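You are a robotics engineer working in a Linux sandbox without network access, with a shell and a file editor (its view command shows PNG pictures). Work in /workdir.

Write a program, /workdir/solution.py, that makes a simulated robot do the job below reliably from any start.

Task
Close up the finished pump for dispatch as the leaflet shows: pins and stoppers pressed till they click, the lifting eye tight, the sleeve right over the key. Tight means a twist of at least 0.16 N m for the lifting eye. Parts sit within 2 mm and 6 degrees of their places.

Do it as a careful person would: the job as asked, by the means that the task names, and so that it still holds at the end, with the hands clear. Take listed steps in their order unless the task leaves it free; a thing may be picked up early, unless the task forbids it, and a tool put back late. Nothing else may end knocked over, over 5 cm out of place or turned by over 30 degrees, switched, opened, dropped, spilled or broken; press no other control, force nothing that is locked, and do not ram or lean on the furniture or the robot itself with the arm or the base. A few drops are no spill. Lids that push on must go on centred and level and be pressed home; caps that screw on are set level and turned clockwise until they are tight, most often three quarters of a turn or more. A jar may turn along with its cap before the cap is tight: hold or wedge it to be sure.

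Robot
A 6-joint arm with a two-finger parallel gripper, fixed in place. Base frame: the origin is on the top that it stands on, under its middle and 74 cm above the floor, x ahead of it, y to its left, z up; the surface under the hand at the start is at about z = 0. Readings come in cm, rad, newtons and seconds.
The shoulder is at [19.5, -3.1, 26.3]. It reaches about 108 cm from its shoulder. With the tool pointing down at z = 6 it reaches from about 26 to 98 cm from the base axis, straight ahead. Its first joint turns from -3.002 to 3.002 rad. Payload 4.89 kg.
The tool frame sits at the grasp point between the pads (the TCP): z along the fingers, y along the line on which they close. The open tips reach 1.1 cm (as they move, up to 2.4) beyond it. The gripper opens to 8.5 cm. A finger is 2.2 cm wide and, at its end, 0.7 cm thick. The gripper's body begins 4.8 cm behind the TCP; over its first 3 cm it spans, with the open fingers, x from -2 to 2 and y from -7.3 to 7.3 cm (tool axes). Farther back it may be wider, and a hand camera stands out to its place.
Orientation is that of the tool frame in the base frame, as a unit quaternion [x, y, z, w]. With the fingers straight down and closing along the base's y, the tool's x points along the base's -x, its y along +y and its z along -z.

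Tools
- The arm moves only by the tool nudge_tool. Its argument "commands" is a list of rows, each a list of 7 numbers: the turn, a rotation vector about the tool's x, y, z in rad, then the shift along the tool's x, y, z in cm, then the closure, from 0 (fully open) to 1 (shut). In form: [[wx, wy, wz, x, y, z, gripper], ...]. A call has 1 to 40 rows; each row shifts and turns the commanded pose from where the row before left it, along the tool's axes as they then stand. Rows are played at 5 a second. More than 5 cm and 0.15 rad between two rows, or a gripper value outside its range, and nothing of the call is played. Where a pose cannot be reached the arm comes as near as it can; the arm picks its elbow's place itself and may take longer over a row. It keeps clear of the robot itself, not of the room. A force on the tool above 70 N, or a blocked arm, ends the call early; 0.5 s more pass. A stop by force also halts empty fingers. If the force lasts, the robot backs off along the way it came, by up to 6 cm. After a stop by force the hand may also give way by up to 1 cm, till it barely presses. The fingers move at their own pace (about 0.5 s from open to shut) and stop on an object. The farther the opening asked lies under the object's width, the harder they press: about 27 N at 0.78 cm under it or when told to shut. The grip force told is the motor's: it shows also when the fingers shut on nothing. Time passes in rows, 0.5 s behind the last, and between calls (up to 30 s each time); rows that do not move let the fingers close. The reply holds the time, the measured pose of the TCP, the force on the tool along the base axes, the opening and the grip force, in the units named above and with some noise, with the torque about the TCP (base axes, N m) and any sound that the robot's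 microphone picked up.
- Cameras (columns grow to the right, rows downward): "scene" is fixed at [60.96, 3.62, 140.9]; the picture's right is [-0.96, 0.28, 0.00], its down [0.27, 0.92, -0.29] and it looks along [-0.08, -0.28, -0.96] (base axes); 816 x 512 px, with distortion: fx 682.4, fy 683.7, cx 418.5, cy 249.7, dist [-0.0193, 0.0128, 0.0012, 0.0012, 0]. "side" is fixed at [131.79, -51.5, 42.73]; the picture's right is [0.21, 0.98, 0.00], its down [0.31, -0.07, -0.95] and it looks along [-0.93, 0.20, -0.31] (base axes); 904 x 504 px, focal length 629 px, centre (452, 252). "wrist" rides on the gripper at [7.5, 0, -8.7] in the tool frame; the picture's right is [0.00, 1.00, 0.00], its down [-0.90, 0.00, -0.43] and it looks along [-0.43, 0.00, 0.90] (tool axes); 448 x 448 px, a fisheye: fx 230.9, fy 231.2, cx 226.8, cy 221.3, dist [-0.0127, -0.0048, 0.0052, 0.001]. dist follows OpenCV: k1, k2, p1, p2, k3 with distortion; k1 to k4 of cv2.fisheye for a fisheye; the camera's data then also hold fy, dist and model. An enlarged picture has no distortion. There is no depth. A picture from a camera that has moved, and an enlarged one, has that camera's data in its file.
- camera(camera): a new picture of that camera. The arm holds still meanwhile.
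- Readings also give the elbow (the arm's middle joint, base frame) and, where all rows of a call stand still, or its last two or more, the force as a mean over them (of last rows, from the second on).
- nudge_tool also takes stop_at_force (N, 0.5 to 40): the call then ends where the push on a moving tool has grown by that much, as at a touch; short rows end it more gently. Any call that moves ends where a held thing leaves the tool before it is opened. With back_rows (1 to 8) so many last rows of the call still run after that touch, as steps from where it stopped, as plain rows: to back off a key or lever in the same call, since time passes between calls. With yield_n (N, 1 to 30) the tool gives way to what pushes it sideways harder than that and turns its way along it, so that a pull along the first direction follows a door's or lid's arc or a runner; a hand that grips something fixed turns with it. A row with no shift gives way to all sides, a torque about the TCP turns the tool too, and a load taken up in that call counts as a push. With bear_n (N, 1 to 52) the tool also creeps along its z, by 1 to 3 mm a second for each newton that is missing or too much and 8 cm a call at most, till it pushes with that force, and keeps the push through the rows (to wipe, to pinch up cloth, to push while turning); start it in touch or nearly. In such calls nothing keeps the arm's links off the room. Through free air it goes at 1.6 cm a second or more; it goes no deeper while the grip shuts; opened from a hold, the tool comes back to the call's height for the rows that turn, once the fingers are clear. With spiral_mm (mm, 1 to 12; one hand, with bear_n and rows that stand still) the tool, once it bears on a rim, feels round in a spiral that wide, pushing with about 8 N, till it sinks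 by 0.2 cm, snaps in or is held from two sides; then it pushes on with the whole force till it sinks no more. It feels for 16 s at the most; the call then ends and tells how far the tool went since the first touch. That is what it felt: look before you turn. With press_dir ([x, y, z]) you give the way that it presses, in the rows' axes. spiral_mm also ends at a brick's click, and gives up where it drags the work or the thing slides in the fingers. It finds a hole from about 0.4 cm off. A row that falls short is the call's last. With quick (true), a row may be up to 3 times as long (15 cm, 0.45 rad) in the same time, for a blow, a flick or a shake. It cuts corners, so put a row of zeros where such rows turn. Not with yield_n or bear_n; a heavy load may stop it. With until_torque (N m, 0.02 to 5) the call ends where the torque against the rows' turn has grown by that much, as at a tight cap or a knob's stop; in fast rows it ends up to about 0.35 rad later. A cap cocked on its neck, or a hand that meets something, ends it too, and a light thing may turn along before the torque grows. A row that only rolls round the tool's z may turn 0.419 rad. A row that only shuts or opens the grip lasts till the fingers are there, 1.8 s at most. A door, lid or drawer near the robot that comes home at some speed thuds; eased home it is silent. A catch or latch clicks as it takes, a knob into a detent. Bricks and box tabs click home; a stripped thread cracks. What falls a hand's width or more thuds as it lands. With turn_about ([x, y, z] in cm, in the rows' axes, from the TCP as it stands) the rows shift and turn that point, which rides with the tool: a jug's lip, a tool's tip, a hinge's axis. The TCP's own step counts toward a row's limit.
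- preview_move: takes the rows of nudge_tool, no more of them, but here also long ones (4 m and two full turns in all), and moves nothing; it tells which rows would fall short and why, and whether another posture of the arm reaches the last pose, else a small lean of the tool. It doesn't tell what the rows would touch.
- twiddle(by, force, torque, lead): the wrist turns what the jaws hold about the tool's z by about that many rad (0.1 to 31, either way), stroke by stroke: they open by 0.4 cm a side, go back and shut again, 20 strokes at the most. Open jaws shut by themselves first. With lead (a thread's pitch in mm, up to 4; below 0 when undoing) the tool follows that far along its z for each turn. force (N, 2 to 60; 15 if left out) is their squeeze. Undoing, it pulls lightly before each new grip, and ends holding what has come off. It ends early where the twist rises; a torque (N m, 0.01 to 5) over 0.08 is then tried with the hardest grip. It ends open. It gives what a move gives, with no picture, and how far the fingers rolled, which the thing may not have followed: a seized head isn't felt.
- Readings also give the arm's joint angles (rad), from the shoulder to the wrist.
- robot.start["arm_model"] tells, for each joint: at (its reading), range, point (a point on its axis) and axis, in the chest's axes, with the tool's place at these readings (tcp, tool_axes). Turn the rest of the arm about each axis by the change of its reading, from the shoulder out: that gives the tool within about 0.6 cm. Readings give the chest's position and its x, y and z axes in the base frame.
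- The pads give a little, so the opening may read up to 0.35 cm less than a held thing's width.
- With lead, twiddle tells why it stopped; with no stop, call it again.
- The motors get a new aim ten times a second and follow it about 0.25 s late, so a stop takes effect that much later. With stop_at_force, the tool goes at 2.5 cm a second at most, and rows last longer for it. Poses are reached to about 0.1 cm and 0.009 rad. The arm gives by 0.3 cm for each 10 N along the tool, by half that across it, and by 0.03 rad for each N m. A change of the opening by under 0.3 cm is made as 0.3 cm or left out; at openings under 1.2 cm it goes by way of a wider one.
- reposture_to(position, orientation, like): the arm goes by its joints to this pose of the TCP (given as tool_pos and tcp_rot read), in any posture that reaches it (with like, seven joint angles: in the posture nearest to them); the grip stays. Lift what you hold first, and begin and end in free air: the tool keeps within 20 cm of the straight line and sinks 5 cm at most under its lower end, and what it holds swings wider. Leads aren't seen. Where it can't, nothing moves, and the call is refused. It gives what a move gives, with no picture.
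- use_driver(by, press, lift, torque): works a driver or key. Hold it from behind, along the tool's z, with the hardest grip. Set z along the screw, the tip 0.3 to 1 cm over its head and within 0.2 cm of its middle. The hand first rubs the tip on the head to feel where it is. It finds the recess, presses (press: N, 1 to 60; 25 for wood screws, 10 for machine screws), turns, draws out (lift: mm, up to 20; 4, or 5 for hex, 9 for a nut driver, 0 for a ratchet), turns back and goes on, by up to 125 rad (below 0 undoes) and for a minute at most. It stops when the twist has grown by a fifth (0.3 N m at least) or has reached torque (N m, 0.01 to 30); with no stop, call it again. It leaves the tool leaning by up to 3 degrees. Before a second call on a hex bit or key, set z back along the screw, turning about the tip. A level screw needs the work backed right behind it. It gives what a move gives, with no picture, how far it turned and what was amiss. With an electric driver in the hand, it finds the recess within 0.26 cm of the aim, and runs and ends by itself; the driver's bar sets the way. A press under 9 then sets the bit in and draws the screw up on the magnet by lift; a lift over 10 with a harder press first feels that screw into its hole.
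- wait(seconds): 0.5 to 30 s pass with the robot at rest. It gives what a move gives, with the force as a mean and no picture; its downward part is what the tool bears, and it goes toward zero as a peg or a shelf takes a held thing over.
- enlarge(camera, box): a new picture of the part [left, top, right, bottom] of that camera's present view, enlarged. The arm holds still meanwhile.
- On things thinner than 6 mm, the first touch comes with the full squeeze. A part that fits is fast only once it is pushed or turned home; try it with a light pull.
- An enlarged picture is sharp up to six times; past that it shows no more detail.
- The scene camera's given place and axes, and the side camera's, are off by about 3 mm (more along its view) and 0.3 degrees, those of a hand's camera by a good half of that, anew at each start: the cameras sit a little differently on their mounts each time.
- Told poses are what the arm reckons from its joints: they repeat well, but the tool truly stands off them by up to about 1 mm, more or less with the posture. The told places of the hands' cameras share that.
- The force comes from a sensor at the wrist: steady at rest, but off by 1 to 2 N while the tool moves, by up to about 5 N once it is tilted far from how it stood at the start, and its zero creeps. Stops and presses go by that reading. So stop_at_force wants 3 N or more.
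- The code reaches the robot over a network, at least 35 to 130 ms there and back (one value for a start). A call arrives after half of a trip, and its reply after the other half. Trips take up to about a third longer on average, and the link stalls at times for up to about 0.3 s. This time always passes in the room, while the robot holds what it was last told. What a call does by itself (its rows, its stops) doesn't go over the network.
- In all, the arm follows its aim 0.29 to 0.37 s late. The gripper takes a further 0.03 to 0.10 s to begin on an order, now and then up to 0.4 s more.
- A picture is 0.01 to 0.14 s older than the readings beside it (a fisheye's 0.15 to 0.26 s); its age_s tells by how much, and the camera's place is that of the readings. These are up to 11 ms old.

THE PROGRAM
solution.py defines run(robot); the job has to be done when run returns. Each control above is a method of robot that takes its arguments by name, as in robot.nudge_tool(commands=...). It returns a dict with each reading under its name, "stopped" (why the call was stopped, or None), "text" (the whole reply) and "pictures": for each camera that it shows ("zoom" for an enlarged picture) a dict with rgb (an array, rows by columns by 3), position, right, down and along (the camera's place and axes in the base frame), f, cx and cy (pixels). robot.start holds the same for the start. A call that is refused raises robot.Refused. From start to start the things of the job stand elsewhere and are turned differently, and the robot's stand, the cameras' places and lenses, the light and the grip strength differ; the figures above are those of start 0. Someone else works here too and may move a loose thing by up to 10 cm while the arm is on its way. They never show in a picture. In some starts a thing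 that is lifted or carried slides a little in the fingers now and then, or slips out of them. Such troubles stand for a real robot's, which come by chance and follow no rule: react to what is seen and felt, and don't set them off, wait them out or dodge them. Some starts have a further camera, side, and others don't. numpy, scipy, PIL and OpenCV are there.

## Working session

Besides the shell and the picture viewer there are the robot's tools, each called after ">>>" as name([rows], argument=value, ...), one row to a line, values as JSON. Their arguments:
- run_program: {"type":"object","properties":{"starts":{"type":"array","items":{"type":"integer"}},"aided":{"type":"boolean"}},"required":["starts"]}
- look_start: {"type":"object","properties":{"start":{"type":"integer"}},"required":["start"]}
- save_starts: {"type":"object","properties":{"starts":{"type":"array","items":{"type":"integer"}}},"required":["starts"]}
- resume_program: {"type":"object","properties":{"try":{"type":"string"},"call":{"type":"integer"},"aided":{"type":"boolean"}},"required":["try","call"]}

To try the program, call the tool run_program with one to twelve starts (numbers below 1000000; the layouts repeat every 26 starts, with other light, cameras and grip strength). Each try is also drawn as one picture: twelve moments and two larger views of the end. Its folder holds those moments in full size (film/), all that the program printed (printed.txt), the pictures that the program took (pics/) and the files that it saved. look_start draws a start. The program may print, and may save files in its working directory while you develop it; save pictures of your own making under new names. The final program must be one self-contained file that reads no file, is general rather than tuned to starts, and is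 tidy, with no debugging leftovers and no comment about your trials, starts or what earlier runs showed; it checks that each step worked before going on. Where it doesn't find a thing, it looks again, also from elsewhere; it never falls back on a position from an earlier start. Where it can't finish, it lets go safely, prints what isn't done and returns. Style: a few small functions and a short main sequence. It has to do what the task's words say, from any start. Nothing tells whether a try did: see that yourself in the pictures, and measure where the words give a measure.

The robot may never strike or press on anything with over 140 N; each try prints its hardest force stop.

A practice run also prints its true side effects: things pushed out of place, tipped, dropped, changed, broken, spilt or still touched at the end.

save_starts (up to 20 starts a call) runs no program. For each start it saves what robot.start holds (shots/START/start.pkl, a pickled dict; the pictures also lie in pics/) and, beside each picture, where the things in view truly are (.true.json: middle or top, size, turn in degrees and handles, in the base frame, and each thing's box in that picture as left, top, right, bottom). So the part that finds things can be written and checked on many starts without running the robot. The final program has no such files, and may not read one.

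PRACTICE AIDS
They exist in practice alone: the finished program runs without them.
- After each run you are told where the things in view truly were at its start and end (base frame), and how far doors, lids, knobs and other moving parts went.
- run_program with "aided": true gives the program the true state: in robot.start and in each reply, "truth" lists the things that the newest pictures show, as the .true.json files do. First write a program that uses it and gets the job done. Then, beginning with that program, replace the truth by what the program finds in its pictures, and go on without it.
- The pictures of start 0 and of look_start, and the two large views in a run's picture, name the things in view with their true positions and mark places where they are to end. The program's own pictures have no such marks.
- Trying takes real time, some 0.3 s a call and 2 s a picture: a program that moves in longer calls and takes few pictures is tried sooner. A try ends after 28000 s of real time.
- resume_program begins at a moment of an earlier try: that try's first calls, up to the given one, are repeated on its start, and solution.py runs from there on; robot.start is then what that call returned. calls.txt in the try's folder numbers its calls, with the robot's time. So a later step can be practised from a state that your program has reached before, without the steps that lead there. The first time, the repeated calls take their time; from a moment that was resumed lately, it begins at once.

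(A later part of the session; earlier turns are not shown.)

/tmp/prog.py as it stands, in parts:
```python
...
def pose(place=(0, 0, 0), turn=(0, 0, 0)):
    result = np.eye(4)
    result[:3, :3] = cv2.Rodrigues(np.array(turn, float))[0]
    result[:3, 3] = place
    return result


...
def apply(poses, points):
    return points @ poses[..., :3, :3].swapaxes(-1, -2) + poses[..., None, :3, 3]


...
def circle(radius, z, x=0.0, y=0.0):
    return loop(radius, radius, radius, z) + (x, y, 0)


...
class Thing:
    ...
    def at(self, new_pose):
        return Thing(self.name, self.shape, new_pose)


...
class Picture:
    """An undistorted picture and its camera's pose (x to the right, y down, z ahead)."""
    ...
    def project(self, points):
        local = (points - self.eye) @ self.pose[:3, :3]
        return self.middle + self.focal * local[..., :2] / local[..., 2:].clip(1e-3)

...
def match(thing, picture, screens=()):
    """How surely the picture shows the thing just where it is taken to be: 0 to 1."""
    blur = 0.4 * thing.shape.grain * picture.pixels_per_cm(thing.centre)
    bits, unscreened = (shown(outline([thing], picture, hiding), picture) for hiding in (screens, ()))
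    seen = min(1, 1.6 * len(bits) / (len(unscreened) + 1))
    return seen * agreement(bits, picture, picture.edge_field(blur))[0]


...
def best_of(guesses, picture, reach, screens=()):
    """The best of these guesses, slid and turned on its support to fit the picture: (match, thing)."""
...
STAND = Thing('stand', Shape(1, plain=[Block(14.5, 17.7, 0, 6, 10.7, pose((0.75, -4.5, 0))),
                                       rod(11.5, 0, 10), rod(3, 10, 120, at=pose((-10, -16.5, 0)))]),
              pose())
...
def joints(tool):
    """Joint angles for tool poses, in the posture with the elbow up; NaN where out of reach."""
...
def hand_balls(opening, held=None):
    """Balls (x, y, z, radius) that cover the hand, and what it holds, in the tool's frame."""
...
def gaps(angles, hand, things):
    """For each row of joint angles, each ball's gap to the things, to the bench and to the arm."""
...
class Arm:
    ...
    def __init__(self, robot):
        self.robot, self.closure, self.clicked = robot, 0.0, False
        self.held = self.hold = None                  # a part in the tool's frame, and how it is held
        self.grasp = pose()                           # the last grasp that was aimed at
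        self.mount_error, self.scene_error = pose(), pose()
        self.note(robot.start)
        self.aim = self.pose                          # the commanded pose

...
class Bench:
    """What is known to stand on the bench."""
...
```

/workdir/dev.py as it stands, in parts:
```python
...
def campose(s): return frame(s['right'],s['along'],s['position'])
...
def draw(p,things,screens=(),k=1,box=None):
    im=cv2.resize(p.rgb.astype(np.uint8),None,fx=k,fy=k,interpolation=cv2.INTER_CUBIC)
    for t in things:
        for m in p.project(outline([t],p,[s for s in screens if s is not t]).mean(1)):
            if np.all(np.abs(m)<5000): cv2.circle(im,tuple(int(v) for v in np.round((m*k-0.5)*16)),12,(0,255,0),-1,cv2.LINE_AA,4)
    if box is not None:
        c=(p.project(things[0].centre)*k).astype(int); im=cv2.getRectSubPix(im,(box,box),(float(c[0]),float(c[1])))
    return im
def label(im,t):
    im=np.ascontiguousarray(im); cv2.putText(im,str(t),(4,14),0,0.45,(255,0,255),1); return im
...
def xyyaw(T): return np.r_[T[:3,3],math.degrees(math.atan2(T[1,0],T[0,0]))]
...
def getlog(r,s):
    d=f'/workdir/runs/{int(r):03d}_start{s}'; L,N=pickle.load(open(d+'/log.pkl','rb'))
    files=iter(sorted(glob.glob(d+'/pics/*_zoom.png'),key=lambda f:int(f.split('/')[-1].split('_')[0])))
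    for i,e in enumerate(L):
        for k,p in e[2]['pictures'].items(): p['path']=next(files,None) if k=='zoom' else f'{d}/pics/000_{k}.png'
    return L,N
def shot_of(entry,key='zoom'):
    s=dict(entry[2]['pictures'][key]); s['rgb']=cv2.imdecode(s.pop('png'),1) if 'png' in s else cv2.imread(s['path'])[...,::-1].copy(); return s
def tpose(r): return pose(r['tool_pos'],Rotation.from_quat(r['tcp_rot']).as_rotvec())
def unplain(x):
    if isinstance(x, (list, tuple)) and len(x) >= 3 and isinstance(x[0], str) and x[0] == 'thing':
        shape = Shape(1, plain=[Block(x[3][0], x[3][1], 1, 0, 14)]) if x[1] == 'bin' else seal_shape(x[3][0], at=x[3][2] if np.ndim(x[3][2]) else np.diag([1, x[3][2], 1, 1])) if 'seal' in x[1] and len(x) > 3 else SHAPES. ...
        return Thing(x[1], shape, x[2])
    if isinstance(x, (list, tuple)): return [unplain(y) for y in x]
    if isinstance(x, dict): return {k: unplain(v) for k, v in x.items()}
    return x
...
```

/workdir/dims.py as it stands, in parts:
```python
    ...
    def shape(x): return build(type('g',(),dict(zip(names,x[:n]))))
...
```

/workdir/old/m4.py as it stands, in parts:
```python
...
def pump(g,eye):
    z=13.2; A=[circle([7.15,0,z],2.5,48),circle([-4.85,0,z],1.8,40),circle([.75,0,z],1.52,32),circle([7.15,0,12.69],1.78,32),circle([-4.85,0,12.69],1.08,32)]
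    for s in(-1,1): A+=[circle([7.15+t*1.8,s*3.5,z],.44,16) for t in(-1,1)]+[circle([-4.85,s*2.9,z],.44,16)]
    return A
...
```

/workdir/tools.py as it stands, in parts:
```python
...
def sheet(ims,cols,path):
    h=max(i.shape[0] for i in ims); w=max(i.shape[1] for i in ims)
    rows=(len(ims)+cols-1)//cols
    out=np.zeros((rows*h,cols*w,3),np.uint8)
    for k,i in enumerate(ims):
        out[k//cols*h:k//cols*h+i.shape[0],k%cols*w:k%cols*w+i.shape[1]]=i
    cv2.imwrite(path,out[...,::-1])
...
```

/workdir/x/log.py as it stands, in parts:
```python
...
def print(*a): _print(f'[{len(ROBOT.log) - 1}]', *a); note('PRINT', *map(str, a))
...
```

```bash
cd /workdir && cat tools.py | head -40; cat > t46.py <<'EOF'
from dev import *
import os
ims=[]
for d in sorted(glob.glob('runs/035_start*'))+sorted(glob.glob('runs/034_start*')):
    r,s=d.split('/')[1].split('_start'); L,N=getlog(r,s)
    st=[unplain(k['state']) for i,a,k in N if a[0]=='STATE'][0]; b=Bench(**st['bench'])
    P=b.pump.pose; leaf=b.fixed[0]; rel=inv(P)@leaf.pose
    i=[i for i,a,k in N if a[0]=='leaflet'][0]
    sh=shot_of(L[i]); p=Picture(sh,st['arm']['scene_error']@campose(sh))
    t=np.arange(-90,90,0.6); cells=np.stack(np.meshgrid(t,-np.arange(-40,85,0.6),[0]),-1)[:,:,0]*(1,1,1)
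    cells[...,1]+=45
    im=cv2.remap(p.rgb,p.project(apply(P,cells)).astype(np.float32),None,cv2.INTER_LINEAR).astype(np.uint8).copy()
    for th in [*b.fixed,STAND]:
        for q in apply(inv(P)@th.pose,th.shape.corners): cv2.circle(im,(int((q[0]+90)/0.6),int((85-q[1])/0.6)),1,(255,0,0),-1)
    ims.append(label(im,s))
    print(s,'leaflet',xyyaw(rel).round(),'robot',inv(P)[:2,3].round(),'bins',[(*(inv(P)@t.pose)[:2,3].round(),t.shape.blocks[0].half_x,t.shape.blocks[0].half_y) for t in b.fixed[1:]].__repr__().replace('np.float64',''), 'parts y',np.array([min((inv(P)@t.pose)[1,3] for t in b.loose),max((inv(P)@t.pose)[1,3] for t in b.loose)]).round(),'x',np.array([min((inv(P)@t.pose)[0,3] for t in b.loose),max((inv(P)@t.pose)[0,3] for t in b.loose)]).round())
rows=[np.hstack(ims[i:i+4]) for i in range(0,24,4)]
cv2.imwrite('v/a.png',np.vstack(rows)[...,::-1])
EOF
OPENBLAS_NUM_THREADS=1 python t46.py
```

```text
import pickle, json, numpy as np, cv2
def load(s): return pickle.load(open(f'/workdir/shots/{s}/start.pkl','rb'))
def truth(s,c='scene'): return json.load(open(f'/workdir/shots/{s}/pics/000_{c}.true.json'))['things']
def sheet(ims,cols,path):
    h=max(i.shape[0] for i in ims); w=max(i.shape[1] for i in ims)
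    rows=(len(ims)+cols-1)//cols
    out=np.zeros((rows*h,cols*w,3),np.uint8)
    for k,i in enumerate(ims):
        out[k//cols*h:k//cols*h+i.shape[0],k%cols*w:k%cols*w+i.shape[1]]=i
    cv2.imwrite(path,out[...,::-1])
def proj(p,P):
    d=np.asarray(P,float)-p['position']; z=d@p['along']; x=d@p['right']/z; y=d@p['down']/z
    if p.get('model')=='fisheye':
        r=np.hypot(x,y)+1e-9; t=np.arctan2(r*np.abs(z),z); k=p['dist']; s=t*(1+k[0]*t**2+k[1]*t**4+k[2]*t**6+k[3]*t**8)/r*np.sign(z); x,y=x*s,y*s
    elif 'dist' in p:
        k1,k2,p1,p2,k3=p['dist']; r=x*x+y*y; s=1+k1*r+k2*r*r+k3*r**3
        x,y=x*s+2*p1*x*y+p2*(r+2*x*x),y*s+p1*(r+2*y*y)+2*p2*x*y
    return np.stack([p['cx']+p['f']*x,p['cy']+p.get('fy',p['f'])*y],-1)
def ortho(p,o,ex,ey,u0,u1,v0,v1,res,grid=1):
    us=np.arange(u0,u1,res); vs=np.arange(v1,v0,-res)
    P=np.array(o)+us[None,:,None]*np.array(ex)+vs[:,None,None]*np.array(ey)
    uv=(proj(p,P)-0.5).astype(np.float32)
    im=cv2.remap(p['rgb'],uv[...,0],uv[...,1],cv2.INTER_CUBIC)
    if grid:
        ov=im.copy()
        for u in np.arange(np.ceil(u0),u1,grid):
            c=int(round((u-u0)/res)); cv2.line(ov,(c,0),(c,len(vs)),(0,255,0),1); cv2.putText(im,f'{u:g}',(c+2,12),0,0.4,(255,0,255),1); cv2.putText(ov,f'{u:g}',(c+2,12),0,0.4,(255,0,255),1)
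        for v in np.arange(np.ceil(v0),v1,grid):
            r=int(round((v1-v)/res)); cv2.line(ov,(0,r),(len(us),r),(0,255,0),1); cv2.putText(im,f'{v:g}',(2,r-2),0,0.4,(255,0,255),1); cv2.putText(ov,f'{v:g}',(2,r-2),0,0.4,(255,0,255),1)
        im=cv2.addWeighted(im,0.7,ov,0.3,0)
    return im
102 leaflet [-5. 32.  0.  6.] robot [-50.  -5.] bins [((-41.0), (37.0), (10.5), (8.5)), ((51.0), (45.0), (21.0), (16.5))] parts y [-17.  13.] x [-28.  42.]
103 leaflet [-2. 32.  0. 11.] robot [-60. -11.] bins [((-41.0), (39.0), (12.0), (11.0)), ((51.0), (45.0), (20.5), (16.5))] parts y [-17.  13.] x [-24.  46.]
104 leaflet [-3. 29. -0.  3.] robot [60. -0.] bins [((-39.0), (37.0), (10.0), (9.5)), ((49.0), (44.0), (19.0), (16.5))] parts y [-16.  14.] x [-32.  42.]
105 leaflet [-3. 29.  0. 19.] robot [-55.  -5.] bins [((-51.0), (42.0), (22.0), (14.0)), ((52.0), (39.0), (20.5), (11.5))] parts y [-16.   9.] x [-31.  37.]
106 leaflet [-3. 28.  0.  6.] robot [ 60. -10.] bins [((-46.0), (40.0), (17.0), (12.0)), ((46.0), (32.0), (16.0), (4.5))] parts y [-13.  12.] x [-26.  35.]
107 leaflet [ 3. 32.  0. 22.] robot [-60.  -5.] bins [((-36.0), (31.0), (5.5), (3.5)), ((52.0), (43.0), (22.0), (15.0))] parts y [-15.  12.] x [-29.  39.]
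108 leaflet [-7. 27.  0. -3.] robot [60. -0.] bins [((-48.0), (42.0), (19.0), (14.5)), ((46.0), (36.0), (16.0), (8.5))] parts y [-15.  52.] x [-38.  39.]
109 leaflet [  5.  33.   0. -13.] robot [-55.   5.] bins [((-51.0), (43.0), (21.5), (14.5)), ((48.0), (36.0), (18.0), (8.5))] parts y [-16.  17.] x [-32.  42.]
110 leaflet [ 7. 37. -0.  2.] robot [-60.  10.] bins [((-51.0), (45.0), (21.0), (17.0)), ((40.0), (40.0), (9.5), (12.5))] parts y [-17.  15.] x [-28.  39.]
111 leaflet [-5. 34.  0.  3.] robot [-55.   5.] bins [((-42.0), (43.0), (13.5), (15.0)), ((37.0), (33.0), (7.0), (5.0))] parts y [-17.  16.] x [-25.  33.]
112 leaflet [ 1. 37.  0.  8.] robot [-60. -11.] bins [((-52.0), (44.0), (22.5), (15.5)), ((48.0), (41.0), (18.0), (12.5))] parts y [-17.  13.] x [-28.  33.]
113 leaflet [-10.  37.   0. -16.] robot [-60.  10.] bins [((-51.0), (44.0), (21.0), (16.0))] parts y [-17.   8.] x [-40.  40.]
100 leaflet [-5. 34.  0. -9.] robot [-60.   9.] bins [((-46.0), (44.0), (17.5), (16.0)), ((52.0), (45.0), (20.5), (16.5))] parts y [-16.  17.] x [-30.  43.]
101 leaflet [-7. 22.  0. -6.] robot [-60. -10.] bins [((-48.0), (35.0), (16.0), (6.5)), ((50.0), (46.0), (19.5), (17.5))] parts y [-17.  11.] x [-36.  42.]
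90 leaflet [ -1.  34.   0. -18.] robot [ 60. -10.] bins [((-85.0), (34.0), (3.0), (5.5)), ((-51.0), (44.0), (21.0), (16.5)), ((37.0), (35.0), (6.0), (7.5))] parts y [-18.   9.] x [-35.  34.]
91 leaflet [ 3. 28. -0. -4.] robot [-60. -10.] bins [((-37.0), (38.0), (8.0), (9.5)), ((49.0), (44.0), (19.0), (16.5))] parts y [-19.  14.] x [-25.  47.]
92 leaflet [-4. 25.  0. -5.] robot [-60.   9.] bins [((-48.0), (32.0), (19.5), (4.5)), ((50.0), (33.0), (19.0), (5.0))] parts y [-17.  16.] x [-33.  45.]
93 leaflet [ 4. 32.  0. 19.] robot [-60.  10.] bins [((-45.0), (43.0), (15.0), (15.5)), ((50.0), (41.0), (19.5), (13.0)), ((87.0), (40.0), (4.5), (9.5))] parts y [-19.  11.] x [-38.  39.]
94 leaflet [ 1. 17. -0. -0.] robot [-60.  -5.] bins [((-50.0), (40.0), (20.5), (11.5)), ((47.0), (32.0), (17.0), (4.5))] parts y [-20.  10.] x [-39.  39.]
95 leaflet [ -2.  29.  -0. -20.] robot [-60.  -6.] bins [((-47.0), (43.0), (17.5), (15.0))] parts y [-16.  10.] x [-36.  44.]
96 leaflet [ 8. 33.  0.  2.] robot [-60.   9.] bins [((-38.0), (36.0), (8.5), (8.5)), ((49.0), (44.0), (19.0), (15.5))] parts y [-18.   6.] x [-41.  40.]
97 leaflet [-6. 33.  0.  4.] robot [-60.  10.] bins [((-43.0), (39.0), (13.0), (11.0)), ((52.0), (44.0), (22.5), (16.0))] parts y [-20.  15.] x [-33.  43.]
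98 leaflet [-6. 33.  0. -3.] robot [ 60. -10.] bins [((-50.0), (45.0), (19.5), (17.0)), ((50.0), (36.0), (19.5), (8.5))] parts y [-18.  14.] x [-34.  36.]
99 leaflet [ 1. 28.  0.  2.] robot [60. -0.] bins [((-51.0), (39.0), (20.5), (11.0)), ((49.0), (41.0), (19.5), (13.5))] parts y [-14.   7.] x [-40.  37.]
```

View /workdir/v/a.png

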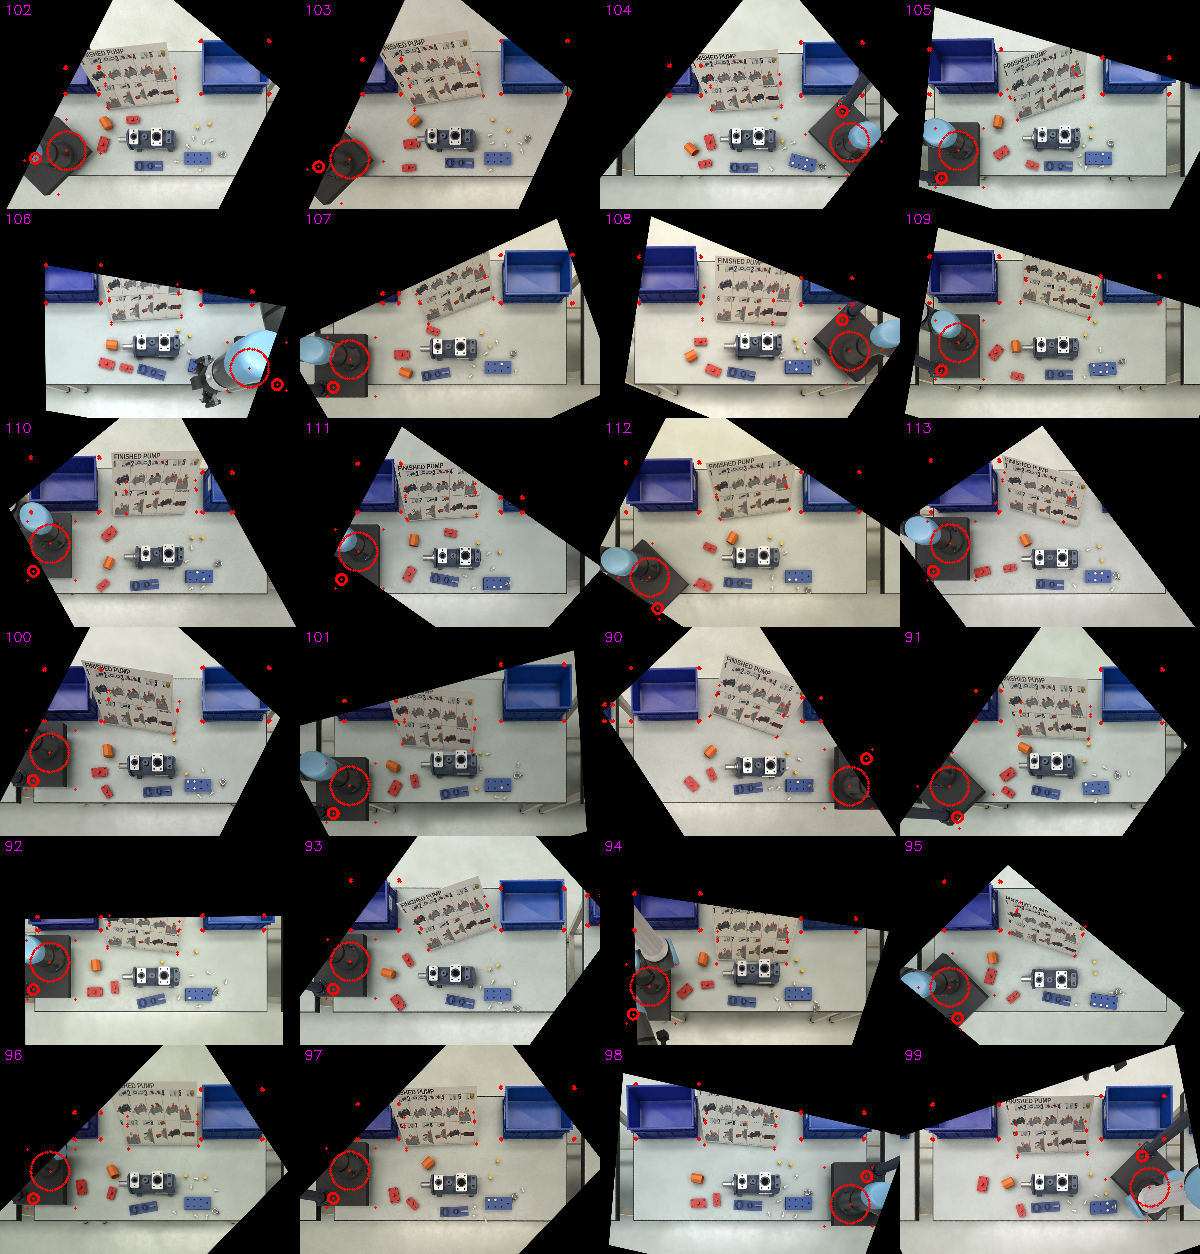

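```bash
cd /workdir && cat > t47.py <<'EOF'
from dev import *
for s,calls in ((108,[325,326,327,328,330,331,332,637]),(107,[595,596,597,600,602,604,608]),(106,None)):
    L,N=getlog(35,s)
    st=[unplain(k['state']) for i,a,k in N if a[0]=='STATE'][0]; b=Bench(**st['bench']); P=inv(b.pump.pose)
    if calls is None: calls=[i for i,e in enumerate(L) if e[2].get('stopped') and 'as much' not in e[2]['stopped']]
    for i in calls:
        T=tpose(L[i][2]); g=gaps(joints(T),hand_balls(L[i][2]['gripper_width']),b.fixed[:1])[0]
        print(s,i,(P@T)[:3,3].round(1),'z',(P@T)[:3,2].round(2),'x',(P@T)[:3,0].round(2),'leaf gap',g.min().round(1),g.argmin(),g.shape,(L[i][2].get('stopped') or '')[:70])
L,N=getlog(35,108)
ims=[label(cv2.resize(shot_of(L[i])['rgb'],(300,300)),i) for i in (321,325,329,333,337,341,345,349)]
sheet(ims,4,'v/a.png')
EOF
OPENBLAS_NUM_THREADS=1 python t47.py; ls runs/035_start108/film
```

```text
00_0s.png
01_61s.png
02_150s.png
03_306s.png
04_477s.png
05_761s.png
06_1059s.png
07_1307s.png
08_1613s.png
09_2249s.png
10_2781s.png
11_3270s.pngTraceback (most recent call last):
  File "/workdir/t47.py", line 7, in <module>
    T=tpose(L[i][2]); g=gaps(joints(T),hand_balls(L[i][2]['gripper_width']),b.fixed[:1])[0]
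  File "/workdir/dev.py", line 37, in tpose
    def tpose(r): return pose(r['tool_pos'],Rotation.from_quat(r['tcp_rot']).as_rotvec())
                              ~^^^^^^^^^^^^
KeyError: 'tool_pos'
```

View /workdir/v/a.png

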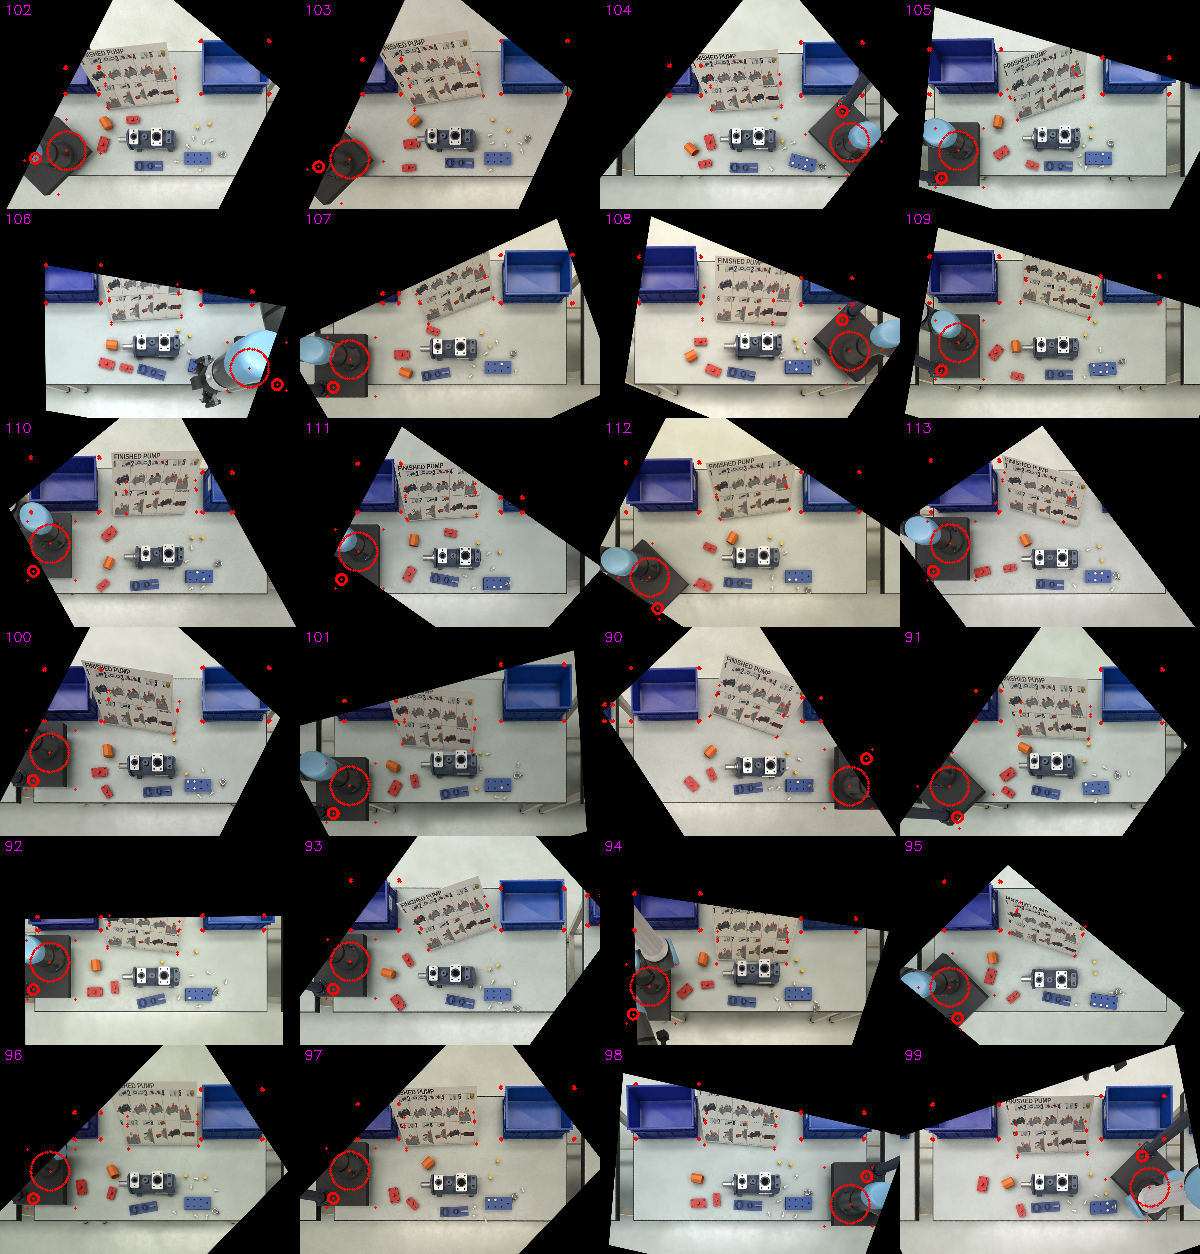

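```bash
cd /workdir && sed -i 's/\[325,326/[324,326/; s/\[595,596,597/[597/' t47.py && OPENBLAS_NUM_THREADS=1 python t47.py
```

```text
108 324 [22.1 26.1  8.2] z [ 0.09  0.38 -0.92] x [0.24 0.89 0.39] leaf gap 1.0 84 (1, 126) 
108 326 [ 7.4 42.3 28.3] z [ 0.08  0.2  -0.98] x [0.49 0.84 0.21] leaf gap 2.2 113 (1, 126) stopped in row 21: the force on the tool passed its limit at 71 N (the
108 327 [ 5.3 44.4 27.3] z [ 0.08  0.18 -0.98] x [0.63 0.76 0.19] leaf gap 2.2 113 (1, 126) stopped in row 5: the force on the tool passed its limit at 70 N (the 
108 328 [ 3.8 46.1 25.9] z [ 0.07  0.15 -0.99] x [0.77 0.62 0.15] leaf gap 2.2 113 (1, 126) stopped in row 4: the held thing left the tool; the commanded pose is 
108 330 [ 2.6 47.1 25.6] z [ 0.11  0.13 -0.99] x [0.94 0.3  0.14] leaf gap 2.2 113 (1, 126) stopped in row 5: the held thing left the tool; the commanded pose is 
108 331 [ 0.3 50.  23.2] z [ 0.09  0.07 -0.99] x [ 0.36 -0.93 -0.03] leaf gap 2.2 113 (1, 126) stopped in row 16: the force on the tool passed its limit at 78 N (the
108 332 [-0.5 51.3 22.7] z [ 0.09  0.04 -1.  ] x [-0.13 -0.99 -0.05] leaf gap 2.2 113 (1, 126) stopped in row 8: the force on the tool passed its limit at 84 N (the 
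108 637 [ 6.3 51.3 18.1] z [-0.45 -0.55 -0.7 ] x [-0.41 -0.57  0.71] leaf gap 2.2 113 (1, 126) stopped in row 40: the force on the tool passed its limit at 81 N (the
107 597 [ 6.  52.  18.8] z [ 0.1  -0.37 -0.92] x [ 0.28 -0.88  0.38] leaf gap 2.2 113 (1, 126) stopped in row 5: the force on the tool passed its limit at 81 N (the 
107 600 [-5.6 49.6 18.3] z [ 0.32 -0.2  -0.93] x [ 0.74 -0.56  0.38] leaf gap 2.2 113 (1, 126) stopped in row 4: the force on the tool passed its limit at 98 N (the 
107 602 [-4.4 51.2 18.3] z [ 0.3  -0.26 -0.92] x [ 0.67 -0.63  0.4 ] leaf gap 2.2 113 (1, 126) stopped in row 5: the force on the tool passed its limit at 86 N (the 
107 604 [-4.4 51.6 18.5] z [ 0.3  -0.3  -0.91] x [ 0.61 -0.67  0.42] leaf gap 2.2 113 (1, 126) stopped in row 4: the force on the tool passed its limit at 120 N (the
107 608 [-3.  54.6 18.3] z [ 0.05 -0.38 -0.92] x [-0.45 -0.83  0.32] leaf gap 2.2 113 (1, 126) stopped in row 13: the force on the tool passed its limit at 85 N (the
106 424 [44.1 43.8 10.1] z [-0.07 -0.3  -0.95] x [ 0.98 -0.18 -0.01] leaf gap 2.2 113 (1, 126) stopped in row 12: the force on the tool passed its limit at 80 N (the
106 427 [42.9 43.2 12.9] z [ 0.16 -0.31 -0.94] x [-0.64  0.69 -0.34] leaf gap 2.2 113 (1, 126) stopped in row 3: the held thing left the tool; the commanded pose is 
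106 925 [39.5 41.7 12.4] z [ 0.27 -0.56 -0.78] x [ 0.39 -0.68  0.62] leaf gap 2.2 113 (1, 126) stopped in row 5: the force on the tool passed its limit at 82 N (the 
106 934 [39.5 37.8 20.7] z [-0.11 -0.21 -0.97] x [ 0.59  0.77 -0.23] leaf gap 2.2 113 (1, 126) stopped in row 10: the force on the tool passed its limit at 93 N (the
```

View /workdir/v/a.png

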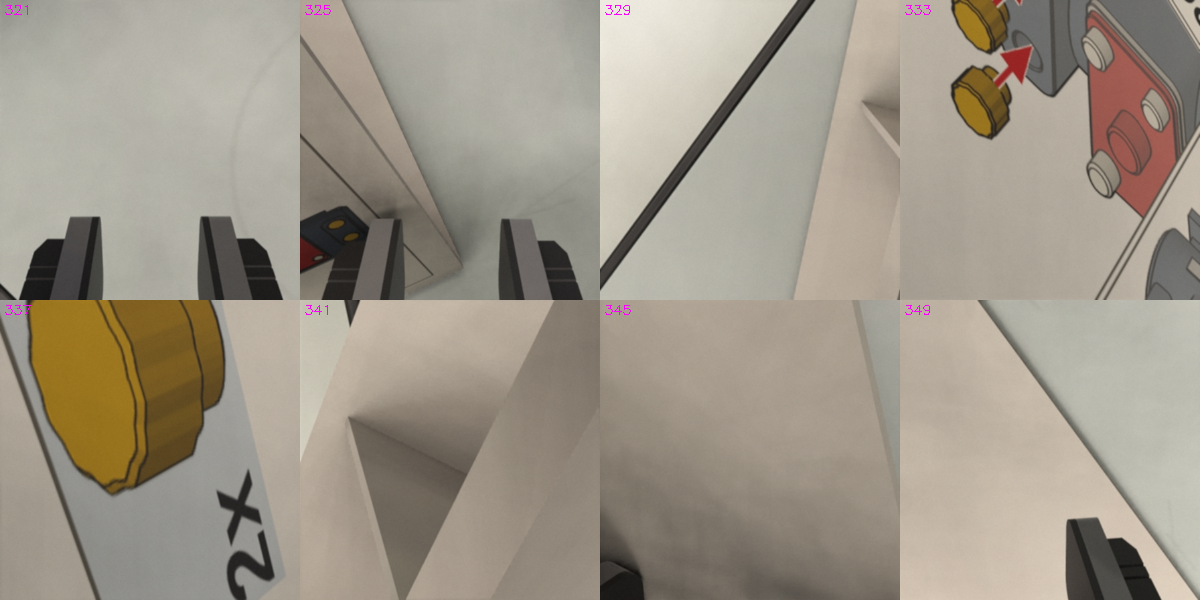

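View /workdir/runs/035_start108/film/06_1059s.png

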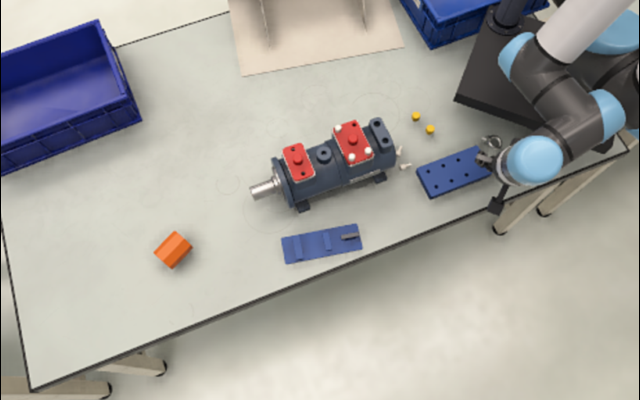

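```bash
cd /workdir && cat > t48.py <<'EOF'
from dev import *
ims=[]
for d in sorted(glob.glob('runs/03[0145]_start*')):
    r,s=d.split('/')[1].split('_start')
    try: L,N=getlog(r,s)
    except Exception as e: continue
    i,a,k=[(i,a,k) for i,a,k in N if a[0]=='leaflet'][0]; leaf=unplain(k['thing'])
    best=None
    for j in range(i,0,-1):
        if L[j][0]=='enlarge':
            sh=shot_of(L[j]); p=Picture(sh,campose(sh)); m=match(leaf,p)
            if abs(m-a[1])<0.03: best=p; break
    if best is None: print(s,'?'); continue
    p=best
    sc=[best_of([leaf.at(leaf.pose@pose(dx*X))],p,1)[0] for dx in (-16,-8,0,8,16)]
    print(r,s,round(a[1],2),np.array(sc),'<<<' if np.argmax(sc)!=2 else '')
    if np.argmax(sc)!=2 or s in('108','107'): ims.append(label(draw(p,[leaf],k=2,box=600),s))
sheet(ims,3,'v/a.png')
EOF
OPENBLAS_NUM_THREADS=1 python t48.py
```

```text
030 48 0.66 [0.297 0.466 0.665 0.582 0.066] 
030 49 0.56 [0.406 0.531 0.566 0.4   0.322] 
030 50 0.4 [0.433 0.39  0.412 0.345 0.283] <<<
030 51 0.45 [0.283 0.292 0.639 0.515 0.195] 
030 62 0.69 [0.492 0.557 0.693 0.579 0.391] 
030 63 0.54 [0.236 0.376 0.558 0.382 0.199] 
030 64 0.7 [0.349 0.546 0.711 0.515 0.421] 
030 66 0.38 [0.376 0.547 0.5   0.33  0.22 ] <<<
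030 67 0.66 [0.334 0.514 0.617 0.454 0.391] 
030 72 0.47 [0.343 0.447 0.604 0.487 0.328] 
031 78 0.61 [0.283 0.469 0.597 0.499 0.319] 
031 79 0.36 [0.3   0.324 0.379 0.38  0.253] <<<
031 80 0.74 [0.519 0.633 0.741 0.607 0.472] 
031 81 0.5 [0.276 0.306 0.404 0.411 0.28 ] <<<
031 82 0.48 [0.241 0.314 0.44  0.503 0.375] <<<
031 83 0.73 [0.644 0.699 0.728 0.472 0.385] 
031 84 0.42 [0.276 0.394 0.392 0.587 0.46 ] <<<
031 85 0.49 [0.393 0.43  0.524 0.443 0.274] 
031 86 0.53 [0.576 0.768 0.503 0.422 0.343] <<<
031 87 0.66 [0.429 0.589 0.719 0.488 0.348] 
031 88 0.49 [0.347 0.457 0.627 0.46  0.318] 
031 89 0.48 [0.409 0.54  0.748 0.573 0.261] 
034 100 0.75 [0.497 0.591 0.747 0.537 0.363] 
034 101 0.67 [0.34  0.512 0.658 0.504 0.351] 
034 90 0.41 [0.274 0.307 0.345 0.479 0.392] <<<
034 91 0.71 [0.471 0.608 0.709 0.5   0.378] 
034 92 0.56 [0.318 0.405 0.547 0.417 0.286] 
034 93 0.58 [0.366 0.558 0.688 0.526 0.407] 
034 94 0.4 [0.176 0.09  0.371 0.305 0.316] 
034 95 0.64 [0.348 0.464 0.639 0.53  0.403] 
034 96 0.36 [0.339 0.351 0.361 0.143 0.075] 
034 97 0.41 [0.424 0.353 0.395 0.287 0.265] <<<
034 98 0.55 [0.087 0.279 0.5   0.422 0.28 ] 
034 99 0.38 [0.329 0.286 0.377 0.239 0.194] 
035 102 0.62 [0.495 0.594 0.629 0.43  0.347] 
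035 103 0.41 [0.405 0.36  0.416 0.252 0.168] 
035 104 0.68 [0.408 0.554 0.679 0.508 0.321] 
035 105 0.53 [0.402 0.5   0.657 0.527 0.331] 
035 106 0.55 [0.317 0.511 0.775 0.61  0.508] 
035 107 0.48 [0.333 0.395 0.611 0.436 0.309] 
035 108 0.61 [0.281 0.433 0.605 0.73  0.596] <<<
035 109 0.49 [0.177 0.337 0.501 0.41  0.352] 
035 110 0.55 [0.495 0.626 0.499 0.381 0.329] <<<
035 111 0.74 [0.427 0.522 0.738 0.648 0.552] 
035 112 0.47 [0.336 0.447 0.61  0.466 0.406] 
035 113 0.51 [0.299 0.386 0.492 0.637 0.516] <<<
```

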